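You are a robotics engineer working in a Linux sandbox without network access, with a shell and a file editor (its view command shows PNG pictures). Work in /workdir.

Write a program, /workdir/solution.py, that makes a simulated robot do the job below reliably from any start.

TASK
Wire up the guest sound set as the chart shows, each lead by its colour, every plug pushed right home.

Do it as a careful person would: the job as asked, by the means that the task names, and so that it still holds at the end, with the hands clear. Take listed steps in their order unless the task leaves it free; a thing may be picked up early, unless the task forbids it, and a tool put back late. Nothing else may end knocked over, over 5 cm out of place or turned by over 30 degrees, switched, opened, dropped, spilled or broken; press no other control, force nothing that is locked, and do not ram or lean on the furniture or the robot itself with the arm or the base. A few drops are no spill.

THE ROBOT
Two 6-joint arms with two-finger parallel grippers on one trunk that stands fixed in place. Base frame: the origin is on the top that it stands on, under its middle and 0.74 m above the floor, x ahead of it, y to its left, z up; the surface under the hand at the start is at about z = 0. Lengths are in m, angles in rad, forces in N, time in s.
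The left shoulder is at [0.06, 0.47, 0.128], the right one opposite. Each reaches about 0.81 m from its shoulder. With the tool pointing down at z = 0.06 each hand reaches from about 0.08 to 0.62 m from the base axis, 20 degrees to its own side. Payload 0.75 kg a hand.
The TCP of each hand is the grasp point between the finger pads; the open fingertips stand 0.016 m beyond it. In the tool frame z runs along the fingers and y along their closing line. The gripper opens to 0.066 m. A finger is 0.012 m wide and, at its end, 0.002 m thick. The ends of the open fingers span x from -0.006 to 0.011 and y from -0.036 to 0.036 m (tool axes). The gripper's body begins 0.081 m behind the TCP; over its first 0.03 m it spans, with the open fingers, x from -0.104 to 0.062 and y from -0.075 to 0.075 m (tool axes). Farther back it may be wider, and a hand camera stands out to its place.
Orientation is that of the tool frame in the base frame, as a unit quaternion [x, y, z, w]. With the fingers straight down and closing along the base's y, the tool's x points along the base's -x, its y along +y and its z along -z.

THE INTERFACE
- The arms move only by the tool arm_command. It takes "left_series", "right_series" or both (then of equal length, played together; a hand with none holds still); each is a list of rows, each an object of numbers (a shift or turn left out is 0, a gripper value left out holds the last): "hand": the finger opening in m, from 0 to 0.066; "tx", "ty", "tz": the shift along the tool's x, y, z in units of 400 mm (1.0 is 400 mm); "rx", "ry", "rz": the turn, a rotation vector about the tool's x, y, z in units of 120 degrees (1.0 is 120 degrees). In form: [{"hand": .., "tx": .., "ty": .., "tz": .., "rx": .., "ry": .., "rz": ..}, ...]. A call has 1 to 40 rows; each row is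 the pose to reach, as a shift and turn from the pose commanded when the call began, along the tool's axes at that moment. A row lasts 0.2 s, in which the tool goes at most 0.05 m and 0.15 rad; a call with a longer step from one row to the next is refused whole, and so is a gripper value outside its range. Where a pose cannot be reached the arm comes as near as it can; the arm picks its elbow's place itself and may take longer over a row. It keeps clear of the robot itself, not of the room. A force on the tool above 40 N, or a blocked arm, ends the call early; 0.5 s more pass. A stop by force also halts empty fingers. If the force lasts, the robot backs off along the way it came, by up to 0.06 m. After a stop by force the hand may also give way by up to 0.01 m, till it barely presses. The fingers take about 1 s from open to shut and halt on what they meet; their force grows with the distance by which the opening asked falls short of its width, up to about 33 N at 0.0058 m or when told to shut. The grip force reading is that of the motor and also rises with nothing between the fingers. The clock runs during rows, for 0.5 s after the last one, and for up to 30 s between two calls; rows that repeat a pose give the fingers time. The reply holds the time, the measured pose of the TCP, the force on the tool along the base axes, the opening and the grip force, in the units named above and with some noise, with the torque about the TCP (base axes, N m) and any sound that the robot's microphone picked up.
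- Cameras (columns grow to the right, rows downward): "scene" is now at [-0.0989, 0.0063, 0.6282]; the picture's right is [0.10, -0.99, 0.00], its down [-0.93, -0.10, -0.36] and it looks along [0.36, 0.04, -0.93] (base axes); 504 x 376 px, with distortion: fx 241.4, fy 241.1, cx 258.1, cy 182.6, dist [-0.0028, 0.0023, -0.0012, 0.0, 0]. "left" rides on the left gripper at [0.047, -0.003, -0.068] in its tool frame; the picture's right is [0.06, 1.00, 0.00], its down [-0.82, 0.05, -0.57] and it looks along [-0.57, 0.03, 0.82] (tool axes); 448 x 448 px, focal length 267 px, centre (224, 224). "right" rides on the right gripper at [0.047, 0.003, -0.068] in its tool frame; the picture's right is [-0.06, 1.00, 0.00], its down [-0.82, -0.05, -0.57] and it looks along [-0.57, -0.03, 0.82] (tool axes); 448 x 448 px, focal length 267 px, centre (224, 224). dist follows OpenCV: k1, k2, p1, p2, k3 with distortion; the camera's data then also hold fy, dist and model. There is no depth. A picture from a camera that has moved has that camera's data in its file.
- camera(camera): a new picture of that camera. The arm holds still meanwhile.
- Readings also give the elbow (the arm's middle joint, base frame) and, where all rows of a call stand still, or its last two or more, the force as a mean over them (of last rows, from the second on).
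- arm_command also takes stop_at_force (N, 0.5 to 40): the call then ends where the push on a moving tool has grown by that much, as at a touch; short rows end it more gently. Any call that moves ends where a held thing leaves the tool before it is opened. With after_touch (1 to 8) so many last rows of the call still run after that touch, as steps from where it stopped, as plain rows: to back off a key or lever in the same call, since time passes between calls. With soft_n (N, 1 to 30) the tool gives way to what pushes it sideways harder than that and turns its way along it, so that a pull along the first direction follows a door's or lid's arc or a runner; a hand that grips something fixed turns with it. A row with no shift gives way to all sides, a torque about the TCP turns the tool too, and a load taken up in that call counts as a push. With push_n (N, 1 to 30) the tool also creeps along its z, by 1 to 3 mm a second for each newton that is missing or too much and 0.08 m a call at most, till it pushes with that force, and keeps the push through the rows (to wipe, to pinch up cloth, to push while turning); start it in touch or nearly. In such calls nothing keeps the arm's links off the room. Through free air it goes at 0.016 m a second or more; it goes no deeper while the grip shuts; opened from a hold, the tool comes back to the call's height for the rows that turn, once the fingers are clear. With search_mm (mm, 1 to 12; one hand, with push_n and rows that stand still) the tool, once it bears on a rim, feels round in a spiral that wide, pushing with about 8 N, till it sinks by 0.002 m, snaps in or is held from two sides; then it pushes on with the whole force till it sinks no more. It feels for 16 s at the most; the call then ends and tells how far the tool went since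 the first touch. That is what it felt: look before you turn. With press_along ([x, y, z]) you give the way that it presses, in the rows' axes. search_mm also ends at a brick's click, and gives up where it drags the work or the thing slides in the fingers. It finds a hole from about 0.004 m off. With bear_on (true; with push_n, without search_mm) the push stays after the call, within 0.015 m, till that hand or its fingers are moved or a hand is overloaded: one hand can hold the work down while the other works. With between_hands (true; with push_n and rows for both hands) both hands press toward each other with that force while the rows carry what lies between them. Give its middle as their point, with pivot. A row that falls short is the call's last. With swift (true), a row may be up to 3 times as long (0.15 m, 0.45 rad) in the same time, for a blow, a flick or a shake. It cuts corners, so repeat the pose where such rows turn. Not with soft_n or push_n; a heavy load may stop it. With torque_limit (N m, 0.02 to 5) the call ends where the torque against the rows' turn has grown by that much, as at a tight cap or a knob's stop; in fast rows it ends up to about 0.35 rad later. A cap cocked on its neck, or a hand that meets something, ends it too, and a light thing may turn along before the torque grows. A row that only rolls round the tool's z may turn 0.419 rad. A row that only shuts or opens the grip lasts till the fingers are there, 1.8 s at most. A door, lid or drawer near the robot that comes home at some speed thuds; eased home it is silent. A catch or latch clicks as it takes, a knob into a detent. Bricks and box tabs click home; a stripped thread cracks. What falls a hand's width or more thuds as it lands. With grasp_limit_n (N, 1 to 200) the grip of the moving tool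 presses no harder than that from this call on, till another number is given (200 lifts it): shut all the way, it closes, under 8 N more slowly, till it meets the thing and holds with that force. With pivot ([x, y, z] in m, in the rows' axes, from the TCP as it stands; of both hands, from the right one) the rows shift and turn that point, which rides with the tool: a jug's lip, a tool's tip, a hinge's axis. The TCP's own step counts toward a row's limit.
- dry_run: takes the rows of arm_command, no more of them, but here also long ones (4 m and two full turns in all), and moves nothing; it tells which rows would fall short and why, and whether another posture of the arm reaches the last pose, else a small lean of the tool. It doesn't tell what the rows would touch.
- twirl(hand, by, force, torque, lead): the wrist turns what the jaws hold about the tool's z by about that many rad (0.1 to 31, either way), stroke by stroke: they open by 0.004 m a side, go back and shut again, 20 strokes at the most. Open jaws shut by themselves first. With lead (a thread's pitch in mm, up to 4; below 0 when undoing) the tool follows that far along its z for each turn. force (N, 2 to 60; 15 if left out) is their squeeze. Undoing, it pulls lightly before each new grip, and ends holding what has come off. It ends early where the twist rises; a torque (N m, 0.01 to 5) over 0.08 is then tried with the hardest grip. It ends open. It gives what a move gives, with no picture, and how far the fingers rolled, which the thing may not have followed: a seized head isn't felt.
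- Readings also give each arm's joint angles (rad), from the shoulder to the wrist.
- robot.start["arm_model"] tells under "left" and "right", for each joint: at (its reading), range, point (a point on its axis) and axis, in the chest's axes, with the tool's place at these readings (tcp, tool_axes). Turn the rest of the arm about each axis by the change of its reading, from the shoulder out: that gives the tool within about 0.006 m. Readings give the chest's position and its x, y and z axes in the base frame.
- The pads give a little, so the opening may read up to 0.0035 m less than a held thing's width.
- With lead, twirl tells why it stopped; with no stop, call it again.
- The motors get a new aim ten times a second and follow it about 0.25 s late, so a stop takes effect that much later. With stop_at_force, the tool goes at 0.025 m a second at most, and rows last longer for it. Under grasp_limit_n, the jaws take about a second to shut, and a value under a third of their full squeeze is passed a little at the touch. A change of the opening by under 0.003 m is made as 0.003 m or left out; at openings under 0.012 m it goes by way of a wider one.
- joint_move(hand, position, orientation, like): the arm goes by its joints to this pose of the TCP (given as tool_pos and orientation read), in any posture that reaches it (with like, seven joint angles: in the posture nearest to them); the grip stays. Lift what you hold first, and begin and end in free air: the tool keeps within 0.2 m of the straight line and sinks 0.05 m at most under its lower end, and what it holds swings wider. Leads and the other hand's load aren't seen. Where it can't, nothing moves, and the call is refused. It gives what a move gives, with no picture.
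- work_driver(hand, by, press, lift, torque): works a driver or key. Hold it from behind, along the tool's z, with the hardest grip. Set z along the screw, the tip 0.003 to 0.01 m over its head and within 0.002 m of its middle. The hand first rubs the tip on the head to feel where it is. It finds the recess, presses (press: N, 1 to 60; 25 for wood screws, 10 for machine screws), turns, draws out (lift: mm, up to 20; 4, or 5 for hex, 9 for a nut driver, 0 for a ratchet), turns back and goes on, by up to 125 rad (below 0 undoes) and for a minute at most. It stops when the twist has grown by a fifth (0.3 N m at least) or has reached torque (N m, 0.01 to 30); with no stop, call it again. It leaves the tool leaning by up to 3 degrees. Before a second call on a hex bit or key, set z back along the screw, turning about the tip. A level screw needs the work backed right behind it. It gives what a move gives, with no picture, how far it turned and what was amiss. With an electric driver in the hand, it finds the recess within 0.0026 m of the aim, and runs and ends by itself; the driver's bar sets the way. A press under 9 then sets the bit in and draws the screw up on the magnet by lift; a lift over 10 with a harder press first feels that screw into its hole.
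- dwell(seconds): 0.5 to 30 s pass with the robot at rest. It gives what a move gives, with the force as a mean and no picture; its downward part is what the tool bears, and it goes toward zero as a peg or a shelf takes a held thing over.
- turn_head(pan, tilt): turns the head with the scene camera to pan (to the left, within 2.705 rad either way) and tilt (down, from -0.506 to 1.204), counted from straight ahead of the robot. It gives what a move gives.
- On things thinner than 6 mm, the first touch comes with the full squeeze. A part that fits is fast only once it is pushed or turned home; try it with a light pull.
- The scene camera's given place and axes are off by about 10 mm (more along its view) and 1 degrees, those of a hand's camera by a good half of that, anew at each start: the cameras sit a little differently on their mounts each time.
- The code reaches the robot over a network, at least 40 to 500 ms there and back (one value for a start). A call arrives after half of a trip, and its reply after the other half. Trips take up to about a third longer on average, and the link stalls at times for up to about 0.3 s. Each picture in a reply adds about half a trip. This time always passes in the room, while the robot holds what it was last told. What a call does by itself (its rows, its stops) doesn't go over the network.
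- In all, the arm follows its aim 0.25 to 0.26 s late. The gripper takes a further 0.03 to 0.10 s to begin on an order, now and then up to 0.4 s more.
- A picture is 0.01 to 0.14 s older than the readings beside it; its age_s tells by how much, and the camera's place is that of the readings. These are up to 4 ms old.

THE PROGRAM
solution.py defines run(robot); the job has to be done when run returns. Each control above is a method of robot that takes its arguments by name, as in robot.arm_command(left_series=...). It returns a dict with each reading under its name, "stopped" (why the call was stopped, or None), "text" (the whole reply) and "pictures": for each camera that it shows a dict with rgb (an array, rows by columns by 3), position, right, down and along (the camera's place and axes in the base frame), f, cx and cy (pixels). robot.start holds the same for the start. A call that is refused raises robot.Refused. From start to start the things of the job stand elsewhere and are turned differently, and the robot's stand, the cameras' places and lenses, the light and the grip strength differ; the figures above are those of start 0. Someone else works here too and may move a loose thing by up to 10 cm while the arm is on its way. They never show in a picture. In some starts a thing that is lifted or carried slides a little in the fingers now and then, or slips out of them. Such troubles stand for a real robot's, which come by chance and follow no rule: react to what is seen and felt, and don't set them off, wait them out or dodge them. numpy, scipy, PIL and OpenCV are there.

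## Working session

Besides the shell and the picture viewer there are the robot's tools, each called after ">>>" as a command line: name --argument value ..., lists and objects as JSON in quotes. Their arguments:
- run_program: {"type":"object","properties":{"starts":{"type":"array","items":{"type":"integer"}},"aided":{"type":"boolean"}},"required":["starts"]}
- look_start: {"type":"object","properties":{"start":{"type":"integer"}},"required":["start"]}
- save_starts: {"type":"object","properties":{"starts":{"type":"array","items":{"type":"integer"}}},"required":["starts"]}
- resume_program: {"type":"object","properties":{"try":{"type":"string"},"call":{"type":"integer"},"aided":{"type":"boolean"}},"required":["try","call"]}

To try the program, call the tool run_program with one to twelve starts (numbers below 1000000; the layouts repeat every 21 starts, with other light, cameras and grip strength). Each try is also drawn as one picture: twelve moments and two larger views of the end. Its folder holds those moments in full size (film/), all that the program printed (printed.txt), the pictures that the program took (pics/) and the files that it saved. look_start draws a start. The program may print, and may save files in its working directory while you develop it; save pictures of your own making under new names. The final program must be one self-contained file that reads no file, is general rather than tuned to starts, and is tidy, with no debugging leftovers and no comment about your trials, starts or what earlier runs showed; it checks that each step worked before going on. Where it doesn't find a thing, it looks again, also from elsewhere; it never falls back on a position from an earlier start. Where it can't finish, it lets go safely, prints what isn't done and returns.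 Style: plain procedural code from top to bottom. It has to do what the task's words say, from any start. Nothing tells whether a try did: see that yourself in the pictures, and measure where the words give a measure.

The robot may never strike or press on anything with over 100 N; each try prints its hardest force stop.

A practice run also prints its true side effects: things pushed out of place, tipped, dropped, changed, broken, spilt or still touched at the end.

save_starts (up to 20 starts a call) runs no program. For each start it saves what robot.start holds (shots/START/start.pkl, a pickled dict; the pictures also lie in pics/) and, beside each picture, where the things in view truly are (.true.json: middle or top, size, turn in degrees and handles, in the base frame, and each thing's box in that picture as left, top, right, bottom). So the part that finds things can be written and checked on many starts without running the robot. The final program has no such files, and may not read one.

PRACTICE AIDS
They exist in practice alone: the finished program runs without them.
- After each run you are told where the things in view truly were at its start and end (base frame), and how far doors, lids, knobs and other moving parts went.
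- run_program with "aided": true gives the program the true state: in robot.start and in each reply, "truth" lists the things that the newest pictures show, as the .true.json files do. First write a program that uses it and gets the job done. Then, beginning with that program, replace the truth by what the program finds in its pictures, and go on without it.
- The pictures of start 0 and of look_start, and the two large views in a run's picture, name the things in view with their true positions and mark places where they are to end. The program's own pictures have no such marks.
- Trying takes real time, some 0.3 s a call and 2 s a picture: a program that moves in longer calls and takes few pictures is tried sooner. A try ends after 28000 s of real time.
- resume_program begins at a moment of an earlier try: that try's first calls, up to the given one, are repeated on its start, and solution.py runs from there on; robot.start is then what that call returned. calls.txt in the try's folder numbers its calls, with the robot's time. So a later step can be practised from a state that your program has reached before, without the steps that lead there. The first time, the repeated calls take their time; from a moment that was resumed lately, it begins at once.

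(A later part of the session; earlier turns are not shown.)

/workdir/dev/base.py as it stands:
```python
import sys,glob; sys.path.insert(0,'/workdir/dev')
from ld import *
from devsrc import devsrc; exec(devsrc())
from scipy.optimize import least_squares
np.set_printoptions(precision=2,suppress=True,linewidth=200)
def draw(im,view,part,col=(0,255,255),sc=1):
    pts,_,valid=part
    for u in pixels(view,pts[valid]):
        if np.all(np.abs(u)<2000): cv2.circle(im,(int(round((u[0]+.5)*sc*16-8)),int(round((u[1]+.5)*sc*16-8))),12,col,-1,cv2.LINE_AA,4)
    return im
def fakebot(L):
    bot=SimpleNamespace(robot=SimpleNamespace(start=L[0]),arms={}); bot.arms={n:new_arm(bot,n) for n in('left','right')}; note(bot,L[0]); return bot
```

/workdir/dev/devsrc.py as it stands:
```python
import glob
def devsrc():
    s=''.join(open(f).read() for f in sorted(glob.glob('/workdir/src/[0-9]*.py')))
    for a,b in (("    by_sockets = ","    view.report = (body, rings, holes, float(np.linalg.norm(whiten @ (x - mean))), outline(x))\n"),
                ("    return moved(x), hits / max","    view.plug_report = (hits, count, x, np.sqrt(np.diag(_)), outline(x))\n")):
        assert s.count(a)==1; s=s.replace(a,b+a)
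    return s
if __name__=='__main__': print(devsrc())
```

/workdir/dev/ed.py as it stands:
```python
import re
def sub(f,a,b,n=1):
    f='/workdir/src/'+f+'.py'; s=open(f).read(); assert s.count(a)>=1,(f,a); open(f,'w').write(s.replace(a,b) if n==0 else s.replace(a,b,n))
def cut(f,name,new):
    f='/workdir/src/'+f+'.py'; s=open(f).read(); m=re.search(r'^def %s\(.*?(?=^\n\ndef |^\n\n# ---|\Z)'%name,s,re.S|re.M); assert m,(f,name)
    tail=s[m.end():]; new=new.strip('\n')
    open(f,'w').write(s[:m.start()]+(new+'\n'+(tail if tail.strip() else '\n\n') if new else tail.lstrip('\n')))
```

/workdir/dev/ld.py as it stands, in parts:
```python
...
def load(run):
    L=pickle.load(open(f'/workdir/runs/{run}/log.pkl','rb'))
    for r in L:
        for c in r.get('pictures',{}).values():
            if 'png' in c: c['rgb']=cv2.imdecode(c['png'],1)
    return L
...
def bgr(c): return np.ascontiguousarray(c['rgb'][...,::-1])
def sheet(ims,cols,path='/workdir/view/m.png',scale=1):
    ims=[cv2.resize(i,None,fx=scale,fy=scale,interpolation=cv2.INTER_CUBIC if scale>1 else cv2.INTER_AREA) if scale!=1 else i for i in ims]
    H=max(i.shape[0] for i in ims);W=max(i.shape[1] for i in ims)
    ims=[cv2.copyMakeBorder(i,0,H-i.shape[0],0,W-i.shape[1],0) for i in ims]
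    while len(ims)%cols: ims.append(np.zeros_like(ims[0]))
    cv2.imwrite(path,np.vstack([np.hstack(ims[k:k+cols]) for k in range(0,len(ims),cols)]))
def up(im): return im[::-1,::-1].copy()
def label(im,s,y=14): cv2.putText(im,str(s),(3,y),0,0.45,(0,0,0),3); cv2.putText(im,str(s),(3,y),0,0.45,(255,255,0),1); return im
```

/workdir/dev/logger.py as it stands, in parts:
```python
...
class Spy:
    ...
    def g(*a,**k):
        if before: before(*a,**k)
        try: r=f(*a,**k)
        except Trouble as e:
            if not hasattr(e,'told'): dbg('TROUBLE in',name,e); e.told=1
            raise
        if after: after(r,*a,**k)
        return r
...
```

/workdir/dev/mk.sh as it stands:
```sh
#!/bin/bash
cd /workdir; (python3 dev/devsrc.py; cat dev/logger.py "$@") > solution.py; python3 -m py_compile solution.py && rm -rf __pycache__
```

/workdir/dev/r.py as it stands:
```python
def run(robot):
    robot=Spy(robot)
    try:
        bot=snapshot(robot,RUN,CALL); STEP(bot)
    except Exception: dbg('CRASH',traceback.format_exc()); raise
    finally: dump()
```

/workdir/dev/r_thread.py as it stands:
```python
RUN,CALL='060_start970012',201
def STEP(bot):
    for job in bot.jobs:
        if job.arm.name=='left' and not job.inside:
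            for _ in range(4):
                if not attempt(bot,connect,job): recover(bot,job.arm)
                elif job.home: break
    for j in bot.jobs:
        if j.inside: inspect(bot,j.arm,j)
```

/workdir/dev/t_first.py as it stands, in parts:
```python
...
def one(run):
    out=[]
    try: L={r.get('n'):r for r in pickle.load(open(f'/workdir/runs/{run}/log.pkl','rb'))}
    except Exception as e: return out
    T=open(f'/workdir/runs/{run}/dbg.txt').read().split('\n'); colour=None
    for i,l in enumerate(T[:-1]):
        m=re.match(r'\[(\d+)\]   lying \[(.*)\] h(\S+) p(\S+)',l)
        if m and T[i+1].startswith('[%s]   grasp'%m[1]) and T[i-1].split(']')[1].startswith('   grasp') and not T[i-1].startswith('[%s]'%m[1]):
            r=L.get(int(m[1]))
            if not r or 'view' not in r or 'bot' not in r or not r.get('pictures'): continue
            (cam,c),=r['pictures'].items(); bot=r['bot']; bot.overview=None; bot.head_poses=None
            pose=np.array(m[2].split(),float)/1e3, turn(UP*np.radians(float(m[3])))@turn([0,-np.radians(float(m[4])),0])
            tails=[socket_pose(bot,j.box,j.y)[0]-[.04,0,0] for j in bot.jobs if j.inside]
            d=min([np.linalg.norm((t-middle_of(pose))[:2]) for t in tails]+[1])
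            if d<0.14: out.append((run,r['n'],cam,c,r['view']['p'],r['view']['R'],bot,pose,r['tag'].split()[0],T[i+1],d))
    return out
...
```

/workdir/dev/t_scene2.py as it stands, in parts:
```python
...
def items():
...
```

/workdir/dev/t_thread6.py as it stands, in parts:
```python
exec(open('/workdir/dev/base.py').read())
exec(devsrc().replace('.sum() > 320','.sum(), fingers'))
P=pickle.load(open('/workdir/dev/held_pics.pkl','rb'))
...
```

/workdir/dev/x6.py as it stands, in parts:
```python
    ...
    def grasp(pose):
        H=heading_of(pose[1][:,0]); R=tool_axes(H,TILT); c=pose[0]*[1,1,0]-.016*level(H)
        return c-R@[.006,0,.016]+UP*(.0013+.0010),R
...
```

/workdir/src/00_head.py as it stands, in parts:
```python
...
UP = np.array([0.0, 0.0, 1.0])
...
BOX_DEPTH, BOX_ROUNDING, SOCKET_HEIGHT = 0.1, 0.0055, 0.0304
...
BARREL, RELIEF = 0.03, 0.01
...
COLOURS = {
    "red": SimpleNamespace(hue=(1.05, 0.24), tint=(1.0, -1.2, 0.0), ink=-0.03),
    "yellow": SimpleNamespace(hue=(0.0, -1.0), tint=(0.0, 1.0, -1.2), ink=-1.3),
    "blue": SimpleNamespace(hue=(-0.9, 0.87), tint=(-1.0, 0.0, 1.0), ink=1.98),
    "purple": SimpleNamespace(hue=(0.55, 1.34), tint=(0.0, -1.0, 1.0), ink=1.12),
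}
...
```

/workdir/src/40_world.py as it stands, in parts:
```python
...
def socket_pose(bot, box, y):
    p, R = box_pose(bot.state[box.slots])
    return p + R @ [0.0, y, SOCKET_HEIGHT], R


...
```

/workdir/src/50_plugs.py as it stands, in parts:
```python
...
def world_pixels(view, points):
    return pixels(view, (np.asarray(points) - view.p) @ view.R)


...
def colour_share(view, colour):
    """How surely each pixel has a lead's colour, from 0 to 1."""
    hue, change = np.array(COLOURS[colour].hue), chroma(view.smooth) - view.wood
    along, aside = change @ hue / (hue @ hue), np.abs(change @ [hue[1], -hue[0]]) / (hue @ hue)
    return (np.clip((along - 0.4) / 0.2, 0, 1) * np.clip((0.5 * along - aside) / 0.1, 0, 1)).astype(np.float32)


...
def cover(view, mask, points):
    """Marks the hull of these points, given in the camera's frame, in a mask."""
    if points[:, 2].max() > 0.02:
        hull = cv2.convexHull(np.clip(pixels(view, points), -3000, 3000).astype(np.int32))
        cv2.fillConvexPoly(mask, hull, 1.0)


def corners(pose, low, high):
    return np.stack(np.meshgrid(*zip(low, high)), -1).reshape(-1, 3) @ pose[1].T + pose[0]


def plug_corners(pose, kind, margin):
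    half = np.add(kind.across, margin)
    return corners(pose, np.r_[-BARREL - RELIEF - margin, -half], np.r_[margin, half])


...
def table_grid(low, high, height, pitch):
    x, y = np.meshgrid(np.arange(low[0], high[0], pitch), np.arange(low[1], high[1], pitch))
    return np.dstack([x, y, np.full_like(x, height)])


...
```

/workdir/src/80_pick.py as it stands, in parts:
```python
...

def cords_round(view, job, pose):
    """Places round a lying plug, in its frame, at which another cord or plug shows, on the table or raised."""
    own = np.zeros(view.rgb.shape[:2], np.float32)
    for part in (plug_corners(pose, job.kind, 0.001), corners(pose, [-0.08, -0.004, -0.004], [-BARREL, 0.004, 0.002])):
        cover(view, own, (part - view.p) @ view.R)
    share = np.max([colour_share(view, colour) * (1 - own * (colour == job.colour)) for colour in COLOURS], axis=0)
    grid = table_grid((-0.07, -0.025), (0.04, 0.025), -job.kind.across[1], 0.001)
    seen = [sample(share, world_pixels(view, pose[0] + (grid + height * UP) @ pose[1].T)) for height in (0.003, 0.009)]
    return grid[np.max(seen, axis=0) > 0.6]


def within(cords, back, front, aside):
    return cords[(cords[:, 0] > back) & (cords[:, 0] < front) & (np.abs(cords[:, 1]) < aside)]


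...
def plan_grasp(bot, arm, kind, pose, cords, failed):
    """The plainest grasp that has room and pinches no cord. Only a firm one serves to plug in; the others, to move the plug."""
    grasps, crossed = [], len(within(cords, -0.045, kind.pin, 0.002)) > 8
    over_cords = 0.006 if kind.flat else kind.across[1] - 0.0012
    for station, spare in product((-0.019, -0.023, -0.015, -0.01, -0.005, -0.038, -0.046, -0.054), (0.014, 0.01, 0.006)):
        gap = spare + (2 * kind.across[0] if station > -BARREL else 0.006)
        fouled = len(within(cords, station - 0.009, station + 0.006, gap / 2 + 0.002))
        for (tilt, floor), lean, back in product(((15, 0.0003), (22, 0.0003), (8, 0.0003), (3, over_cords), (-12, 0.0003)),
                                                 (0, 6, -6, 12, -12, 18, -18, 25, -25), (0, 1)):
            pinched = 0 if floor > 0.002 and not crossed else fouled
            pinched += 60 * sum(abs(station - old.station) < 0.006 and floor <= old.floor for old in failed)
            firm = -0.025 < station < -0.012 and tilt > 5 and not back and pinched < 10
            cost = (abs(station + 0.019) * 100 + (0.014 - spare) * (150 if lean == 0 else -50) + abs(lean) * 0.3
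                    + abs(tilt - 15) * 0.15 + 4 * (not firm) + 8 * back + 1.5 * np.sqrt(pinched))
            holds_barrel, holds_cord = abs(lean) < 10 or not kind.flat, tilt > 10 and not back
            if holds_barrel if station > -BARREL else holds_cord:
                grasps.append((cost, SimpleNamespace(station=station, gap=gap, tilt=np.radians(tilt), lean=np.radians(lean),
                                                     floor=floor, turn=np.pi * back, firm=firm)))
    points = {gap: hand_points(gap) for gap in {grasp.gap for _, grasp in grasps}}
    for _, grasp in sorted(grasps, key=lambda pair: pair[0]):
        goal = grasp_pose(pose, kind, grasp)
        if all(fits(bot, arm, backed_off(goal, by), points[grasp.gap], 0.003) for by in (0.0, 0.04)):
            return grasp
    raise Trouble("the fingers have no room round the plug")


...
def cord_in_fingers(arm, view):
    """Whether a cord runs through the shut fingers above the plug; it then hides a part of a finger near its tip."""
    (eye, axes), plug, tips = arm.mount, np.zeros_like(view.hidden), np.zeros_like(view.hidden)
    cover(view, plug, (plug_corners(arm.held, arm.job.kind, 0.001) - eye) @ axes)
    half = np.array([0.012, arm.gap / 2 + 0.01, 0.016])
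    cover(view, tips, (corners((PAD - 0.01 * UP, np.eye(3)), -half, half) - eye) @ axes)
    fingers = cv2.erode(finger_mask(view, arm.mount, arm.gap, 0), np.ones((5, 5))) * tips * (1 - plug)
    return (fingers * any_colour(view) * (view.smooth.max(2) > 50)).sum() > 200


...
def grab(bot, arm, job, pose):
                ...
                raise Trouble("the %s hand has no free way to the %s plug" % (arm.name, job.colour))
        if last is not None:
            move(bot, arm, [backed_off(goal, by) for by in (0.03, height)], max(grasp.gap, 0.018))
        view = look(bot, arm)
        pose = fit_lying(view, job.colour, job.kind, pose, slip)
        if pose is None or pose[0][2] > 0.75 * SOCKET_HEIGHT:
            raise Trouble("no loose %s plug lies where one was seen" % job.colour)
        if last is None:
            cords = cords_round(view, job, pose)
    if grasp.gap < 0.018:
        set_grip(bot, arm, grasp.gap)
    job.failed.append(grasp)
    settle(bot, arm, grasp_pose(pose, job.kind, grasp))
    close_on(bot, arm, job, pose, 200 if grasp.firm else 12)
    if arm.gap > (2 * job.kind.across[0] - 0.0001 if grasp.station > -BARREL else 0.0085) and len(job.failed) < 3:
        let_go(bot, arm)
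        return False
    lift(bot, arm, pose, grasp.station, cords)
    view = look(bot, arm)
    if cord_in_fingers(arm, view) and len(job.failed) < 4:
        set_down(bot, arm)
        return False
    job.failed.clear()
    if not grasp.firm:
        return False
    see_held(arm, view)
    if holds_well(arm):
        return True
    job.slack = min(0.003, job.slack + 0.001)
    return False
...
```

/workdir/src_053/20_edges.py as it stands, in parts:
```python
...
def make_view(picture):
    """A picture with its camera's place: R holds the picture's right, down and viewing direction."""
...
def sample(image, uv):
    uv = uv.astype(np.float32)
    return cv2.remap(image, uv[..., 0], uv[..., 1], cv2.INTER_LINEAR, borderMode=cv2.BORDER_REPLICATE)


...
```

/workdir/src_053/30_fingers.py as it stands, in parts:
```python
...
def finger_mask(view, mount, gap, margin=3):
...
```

```bash
cd /workdir; python3 - <<'EOF'
exec(open('/workdir/dev/ed.py').read())
cut('80_pick','cords_round','''
def cords_round(bot, view, job, pose):
    """Places round a lying plug, in its frame, at which another cord or plug shows, on the table or raised.

    Near a plug that is in, its cord may hang as high as the socket.
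    """
    own = np.zeros(view.rgb.shape[:2], np.float32)
    for part in (plug_corners(pose, job.kind, 0.001), corners(pose, [-0.08, -0.004, -0.004], [-BARREL, 0.004, 0.002])):
        cover(view, own, (part - view.p) @ view.R)
    shares = {colour: colour_share(view, colour) * (1 - own * (colour == job.colour)) for colour in COLOURS}
    grid = table_grid((-0.07, -0.025), (0.04, 0.025), -job.kind.across[1], 0.001)
    places = pose[0] + grid @ pose[1].T
    seen_at = lambda colour, height: sample(shares[colour], world_pixels(view, places + height * UP)) > 0.6
    seen = [seen_at(colour, height) for colour in COLOURS for height in (0.003, 0.009)]
    for other in bot.jobs:
        if other.inside:
            p, R = socket_pose(bot, other.box, other.y)
            near = np.linalg.norm((places - p + (BARREL + RELIEF) * R[:, 0])[..., :2], axis=2) < 0.07
            seen += [near & seen_at(other.colour, height) for height in (0.016, 0.023)]
    return grid[np.any(seen, axis=0)]
''')
sub('80_pick','cords = cords_round(view, job, pose)','cords = cords_round(bot, view, job, pose)')
EOF
cat > dev/t_first2.py <<'EOF'
exec(open('/workdir/dev/base.py').read())
P=pickle.load(open('/workdir/dev/first.pkl','rb')); ims=[]
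g2s=lambda g:'%s st%.0f g%.0f t%.0f l%.0f'%('firm' if g.firm else 'MOVE',g.station*1e3,g.gap*1e3,np.degrees(g.tilt),np.degrees(g.lean))
for run,n,cam,c,p,R,bot,pose,colour,line,d in P:
    if d>0.1: continue
    arm=bot.arms[cam]; view=make_view(dict(c,rgb=cv2.imdecode(c['png'],1))); view.p,view.R,view.wood=p,R,arm.wood
    job=[j for j in bot.jobs if j.colour==colour and not j.inside][0]
    new=cords_round(bot,view,job,pose); old=cords_round(SimpleNamespace(jobs=[]),view,job,pose)
    if len(new)==len(old): continue
    try: a,b=[g2s(plan_grasp(bot,arm,job.kind,pose,x,[])) for x in (old,new)]
    except Trouble: continue
    if a!=b:
        print(run,n,colour,'%.0f'%(d*1e3),a,'->',b)
        im=up(np.clip(255*(view.rgb[...,::-1]/255)**.8,0,255).astype('u1'))[90:400,69:379].copy()
        ims.append(label(label(label(im,'%s %d'%(run,n)),a,30),b,46))
sheet(ims[:25],5)
EOF
python3 -W ignore dev/t_first2.py
```

```text
049_start910015 263 red 54 firm st-23 g28 t15 l0 -> MOVE st-19 g28 t3 l0
052_start930016 334 yellow 69 firm st-23 g26 t15 l0 -> MOVE st-38 g20 t15 l0
060_start970012 209 red 34 firm st-19 g28 t15 l0 -> firm st-19 g20 t15 l0
061_start970012 209 red 35 firm st-19 g28 t15 l0 -> firm st-19 g20 t15 l0
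061_start970012 226 red 32 firm st-19 g28 t15 l0 -> firm st-23 g28 t15 l0
061_start970012 247 red 43 firm st-23 g20 t15 l6 -> MOVE st-38 g20 t15 l0
```

View /workdir/view/m.png

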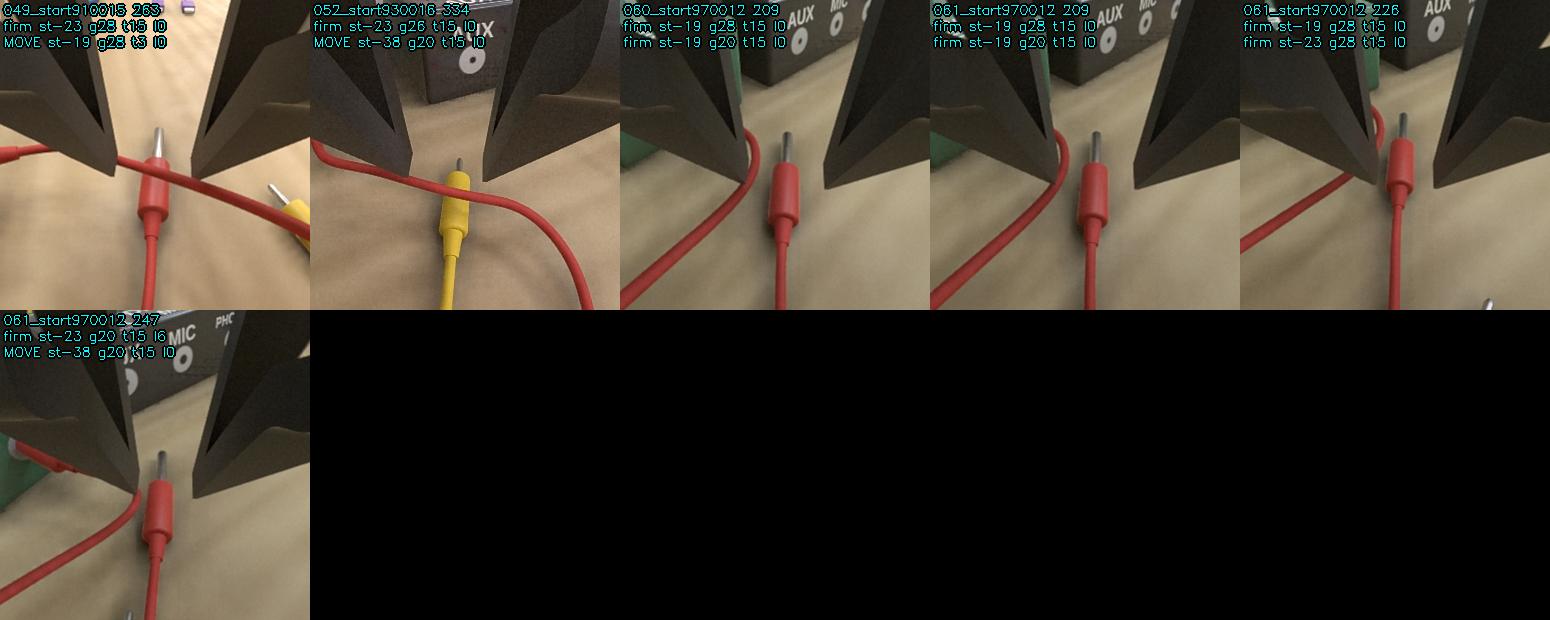

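```bash
cd /workdir; python3 - <<'EOF'
exec(open('/workdir/dev/ed.py').read())
cut('80_pick','cords_round','''
def cords_round(bot, view, job, pose):
    """Places round a lying plug, in its frame, at which another cord or plug shows, with the greatest height it may have.

    Near a plug that is in, its cord may hang almost as high as the socket.
    """
    own = np.zeros(view.rgb.shape[:2], np.float32)
    for part in (plug_corners(pose, job.kind, 0.001), corners(pose, [-0.08, -0.004, -0.004], [-BARREL, 0.004, 0.002])):
        cover(view, own, (part - view.p) @ view.R)
    shares = {colour: colour_share(view, colour) * (1 - own * (colour == job.colour)) for colour in COLOURS}
    grid = table_grid((-0.07, -0.025), (0.04, 0.025), -job.kind.across[1], 0.001)
    places = pose[0] + grid @ pose[1].T
    seen_at = lambda colour, height: height * (sample(shares[colour], world_pixels(view, places + height * UP)) > 0.6)
    seen = [seen_at(colour, height) for colour in COLOURS for height in (0.003, 0.009)]
    for other in bot.jobs:
        if other.inside:
            p, R = socket_pose(bot, other.box, other.y)
            near = np.linalg.norm((places - p + (BARREL + RELIEF) * R[:, 0])[..., :2], axis=2) < 0.07
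            seen += [near * seen_at(other.colour, height) for height in (0.016, 0.023)]
    grid[..., 2] = np.max(seen, axis=0)
    return grid[grid[..., 2] > 0]
''')
sub('80_pick','fouled = len(within(cords, station - 0.009, station + 0.006, gap / 2 + 0.002))','fouled = within(cords, station - 0.009, station + 0.006, gap / 2 + 0.002)[:, 2]')
sub('80_pick','pinched = 0 if floor > 0.002 and not crossed else fouled','pinched = np.sum(fouled > (0.01 if floor > 0.002 and not crossed else 0.0))')
sub('80_pick','''and len(job.failed) < 4:
        set_down''','''and len(job.failed) < 4:
        job.failed[-1] = SimpleNamespace(station=grasp.station, floor=SOCKET_HEIGHT)
        set_down''')
EOF
python3 -W ignore dev/t_first2.py
cat > dev/t_thread7.py <<'EOF'
exec(open('/workdir/dev/base.py').read())
exec(devsrc().replace('.sum() > 200','.sum(), fingers'))
for run in sys.argv[1:]:
  for r in load(run):
    if r.get('tag','').startswith(('up','THREAD')):
        (cam,c),=r['pictures'].items(); arm=r['bot'].arms[cam]; view=make_view(c); view.wood=arm.wood; view.hidden=finger_mask(view,arm.mount,arm.gap)
        s=cord_in_fingers(arm,view)[0]
        if s>30: print(run,r['n'],r['tag'],'%.0f'%s)
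EOF
python3 -W ignore dev/t_thread7.py 061_start970012; dev/mk.sh dev/r.py dev/r_thread.py
```

```text
044_start355342 177 red 52 MOVE st-19 g28 t3 l0 -> MOVE st-5 g20 t15 l0
049_start910015 263 red 54 firm st-23 g28 t15 l0 -> MOVE st-38 g20 t15 l0
052_start930016 334 yellow 69 firm st-23 g26 t15 l0 -> MOVE st-38 g20 t15 l0
060_start970012 209 red 34 firm st-19 g28 t15 l0 -> firm st-19 g20 t15 l0
061_start970012 209 red 35 firm st-19 g28 t15 l0 -> firm st-19 g20 t15 l0
061_start970012 226 red 32 firm st-19 g28 t15 l0 -> firm st-23 g28 t15 l0
061_start970012 247 red 43 firm st-23 g20 t15 l6 -> MOVE st-38 g20 t15 l0
061_start970012 215 THREAD 257
```

>>> resume_program --try "060_start970012" --call 201

```text
start 970012: the program ran to its end; ended at 427 s after 101 calls; force stops 0; side effects: none; picture: runs/062_start970012/film.png
truly, at the start (base frame, m): yellow lead middle [0.226, 0.295, 0.003]; yellow plug middle [0.145, 0.176, 0.006], turned 155.0 degrees; yellow plug middle [0.183, 0.158, 0.006], turned 155.0 degrees; red lead middle [0.288, 0.298, 0.035]; red plug middle [0.233, 0.164, 0.007], turned 171.0 degrees; red plug middle [0.275, 0.158, 0.007], turned 171.0 degrees; blue lead middle [0.17, -0.26, 0.003]; blue plug middle [0.238, -0.124, 0.007], turned -35.0 degrees; blue plug middle [0.273, -0.148, 0.007], turned -35.0 degrees; purple lead middle [0.084, -0.223, 0.003]; purple plug middle [0.103, -0.083, 0.006], turned -16.0 degrees; purple plug middle [0.143, -0.094, 0.006], turned -16.0 degrees; headphone amp middle [0.368, -0.179, 0.037], turned -91.0 degrees; mic preamp middle [0.368, 0.203, 0.037], turned -95.0 degrees; audio interface middle [0.38, 0.01, 0.039], turned -90.0 degrees; jingle player middle [0.343,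 0.333, 0.032], turned -84.0 degrees
truly, at the end (base frame, m): yellow lead middle [0.189, 0.214, 0.015]; yellow plug middle [0.318, 0.095, 0.03], turned -91.0 degrees; yellow plug middle [0.318, 0.334, 0.03], turned -89.0 degrees; red lead middle [0.212, 0.182, 0.017]; red plug middle [0.326, 0.04, 0.03], turned -90.0 degrees; red plug middle [0.326, 0.202, 0.03], turned -90.0 degrees; blue lead middle [0.17, -0.26, 0.003]; blue plug middle [0.238, -0.124, 0.007], turned -35.0 degrees; blue plug middle [0.273, -0.148, 0.007], turned -35.0 degrees; purple lead middle [0.084, -0.223, 0.003]; purple plug middle [0.103, -0.083, 0.006], turned -16.0 degrees; purple plug middle [0.143, -0.094, 0.006], turned -16.0 degrees; audio interface middle [0.381, 0.01, 0.039], turned -90.0 degrees; mic preamp middle [0.381, 0.202, 0.037], turned -90.0 degrees; wiring chart middle [0.542, 0.01, 0.139], turned -90.0 degrees; field recorder middle [0.381, -0.315, 0.031], turned -90.0 degrees
```

```bash
cd /workdir; grep -v "push [0-9]* tip\|watch tip\|back \[\|relaxed\|find\|see_box.*True" runs/062_start970012/dbg.txt | cut -c1-150 | head -40; python3 dev/show.py 062_start970012 6 0.55 207-222; python3 - <<'EOF'
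exec(open('/workdir/dev/base.py').read())
exec(devsrc().replace('.sum() > 200','.sum(), fingers'))
ims=[]
for run,n in (('060_start970012',215),('061_start970012',215),('061_start970012',233)):
    r=[r for r in load(run) if r.get('n')==n][0]
    (cam,c),=r['pictures'].items(); arm=r['bot'].arms[cam]; view=make_view(c); view.wood=arm.wood; view.hidden=finger_mask(view,arm.mount,arm.gap)
    s,m=cord_in_fingers(arm,view)
    im=np.clip(255*(bgr(c)/255)**.8,0,255).astype('u1').copy(); cv2.drawContours(im,cv2.findContours(m.astype('u1'),cv2.RETR_LIST,cv2.CHAIN_APPROX_NONE)[0],-1,(0,255,0))
    ims.append(label(cv2.resize(up(im)[130:350,114:334].copy(),None,fx=2,fy=2),'%.0f'%s))
sheet(ims,3,'/workdir/view/m1.png')
EOF
```

```text
[201] CONNECT red audio interface
[203] INSPECT red audio interface False out 11.7 (4, 66) [] []
[207]   lying [259.9 186.2   1.7] h-53 p-2 (66, 66)
[207] SEEK red audio interface [259.9 186.2   1.7] h-53 p-2
[207]   grasp firm st -23 gap 28 tilt 15 lean 0 floor 0.3 turn 0 cords 0
[209]   lying [259.4 189.1   5.4] h-53 p1 (66, 66)
[209]   grasp firm st -19 gap 20 tilt 15 lean 0 floor 0.3 turn 0 cords 556
[211]   lying [259.6 189.6   6.2] h-53 p2 (55, 63)
[212]   settled [ 1.5 -1.8  3.2] [-1.5  2.7  9.3]
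[213]   closed st -15.1 dep 2.2 tilt 13.7 yaw 0.0 roll 0.0 gap 12.6
[215]   HELD st -14.9 dep 2.4 tilt 13.7 yaw 0.1 roll 0.0 gap 12.6 True
[249] HEARD snap
[251]   THRUST True
[255] INSPECT red audio interface True out -0.5 (64, 64) [] []
[255] CONNECT yellow audio interface
[257] INSPECT yellow audio interface False out 3.3 (3, 66) [] []
[261]   lying [185.2 219.7   2.8] h-60 p-0 (66, 66)
[261] SEEK yellow audio interface [185.2 219.7   2.8] h-60 p-0
[261]   grasp firm st -15 gap 26 tilt 15 lean 0 floor 0.3 turn 0 cords 0
[263]   lying [187.1 219.9   3.2] h-60 p0 (66, 66)
[263]   grasp firm st -15 gap 26 tilt 15 lean 0 floor 0.3 turn 0 cords 24
[265]   lying [187.4 220.2   4.1] h-60 p1 (65, 65)
[266]   settled [-0.6  0.4  0.1] [-1.6  3.5 12.8]
[267]   closed st -14.5 dep 4.2 tilt 14.2 yaw -0.0 roll 0.0 gap 10.6
[269]   HELD st -14.0 dep 4.3 tilt 14.8 yaw -0.0 roll 0.0 gap 10.6 True
[288] HEARD snap
[290]   THRUST True
[294] INSPECT yellow audio interface True out -0.3 (66, 66) [] []
[296] INSPECT yellow jingle player True out -0.4 (66, 66) [] []
[298] INSPECT red mic preamp True out -0.2 (64, 64) [] []
[300] INSPECT red audio interface True out -0.2 (66, 66) [] []
[302] INSPECT yellow audio interface True out -0.3 (66, 66) [] []
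```

View /workdir/view/m.png

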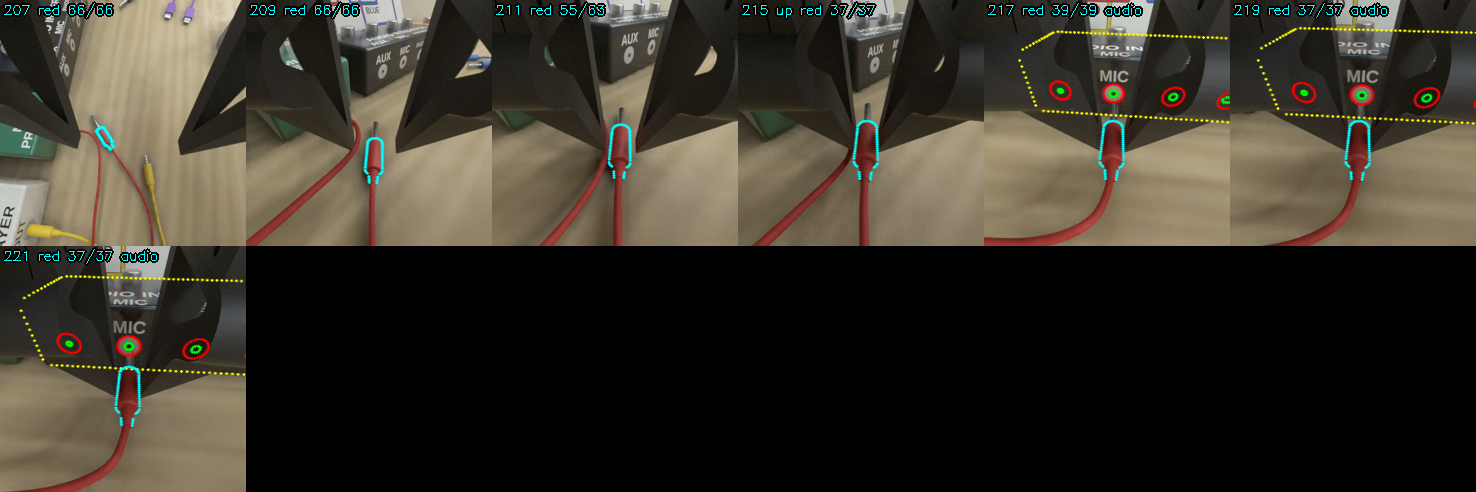

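View /workdir/view/m1.png

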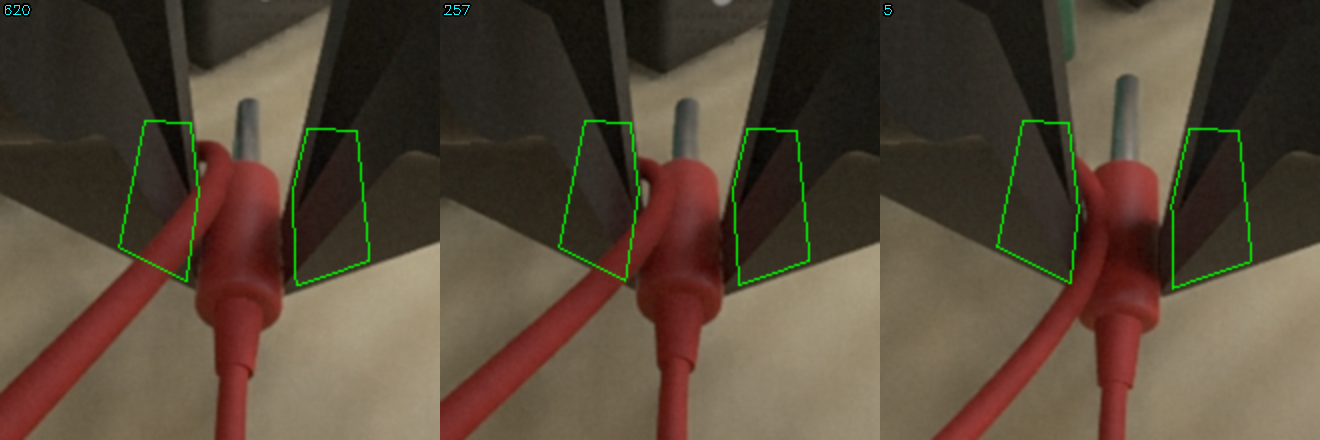

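```bash
cd /workdir; sed -i 's/> 50)).sum() > 200/> 50)).sum() > 150/' src/80_pick.py; cat src/[0-9]*.py > solution.py; python3 dev/lint.py; cp solution.py final_063.py; dev/mk.sh dev/full.py
```

```text
unused top ['run']
attrs never read {None}
lines 1643 longest 129 over130 0
```

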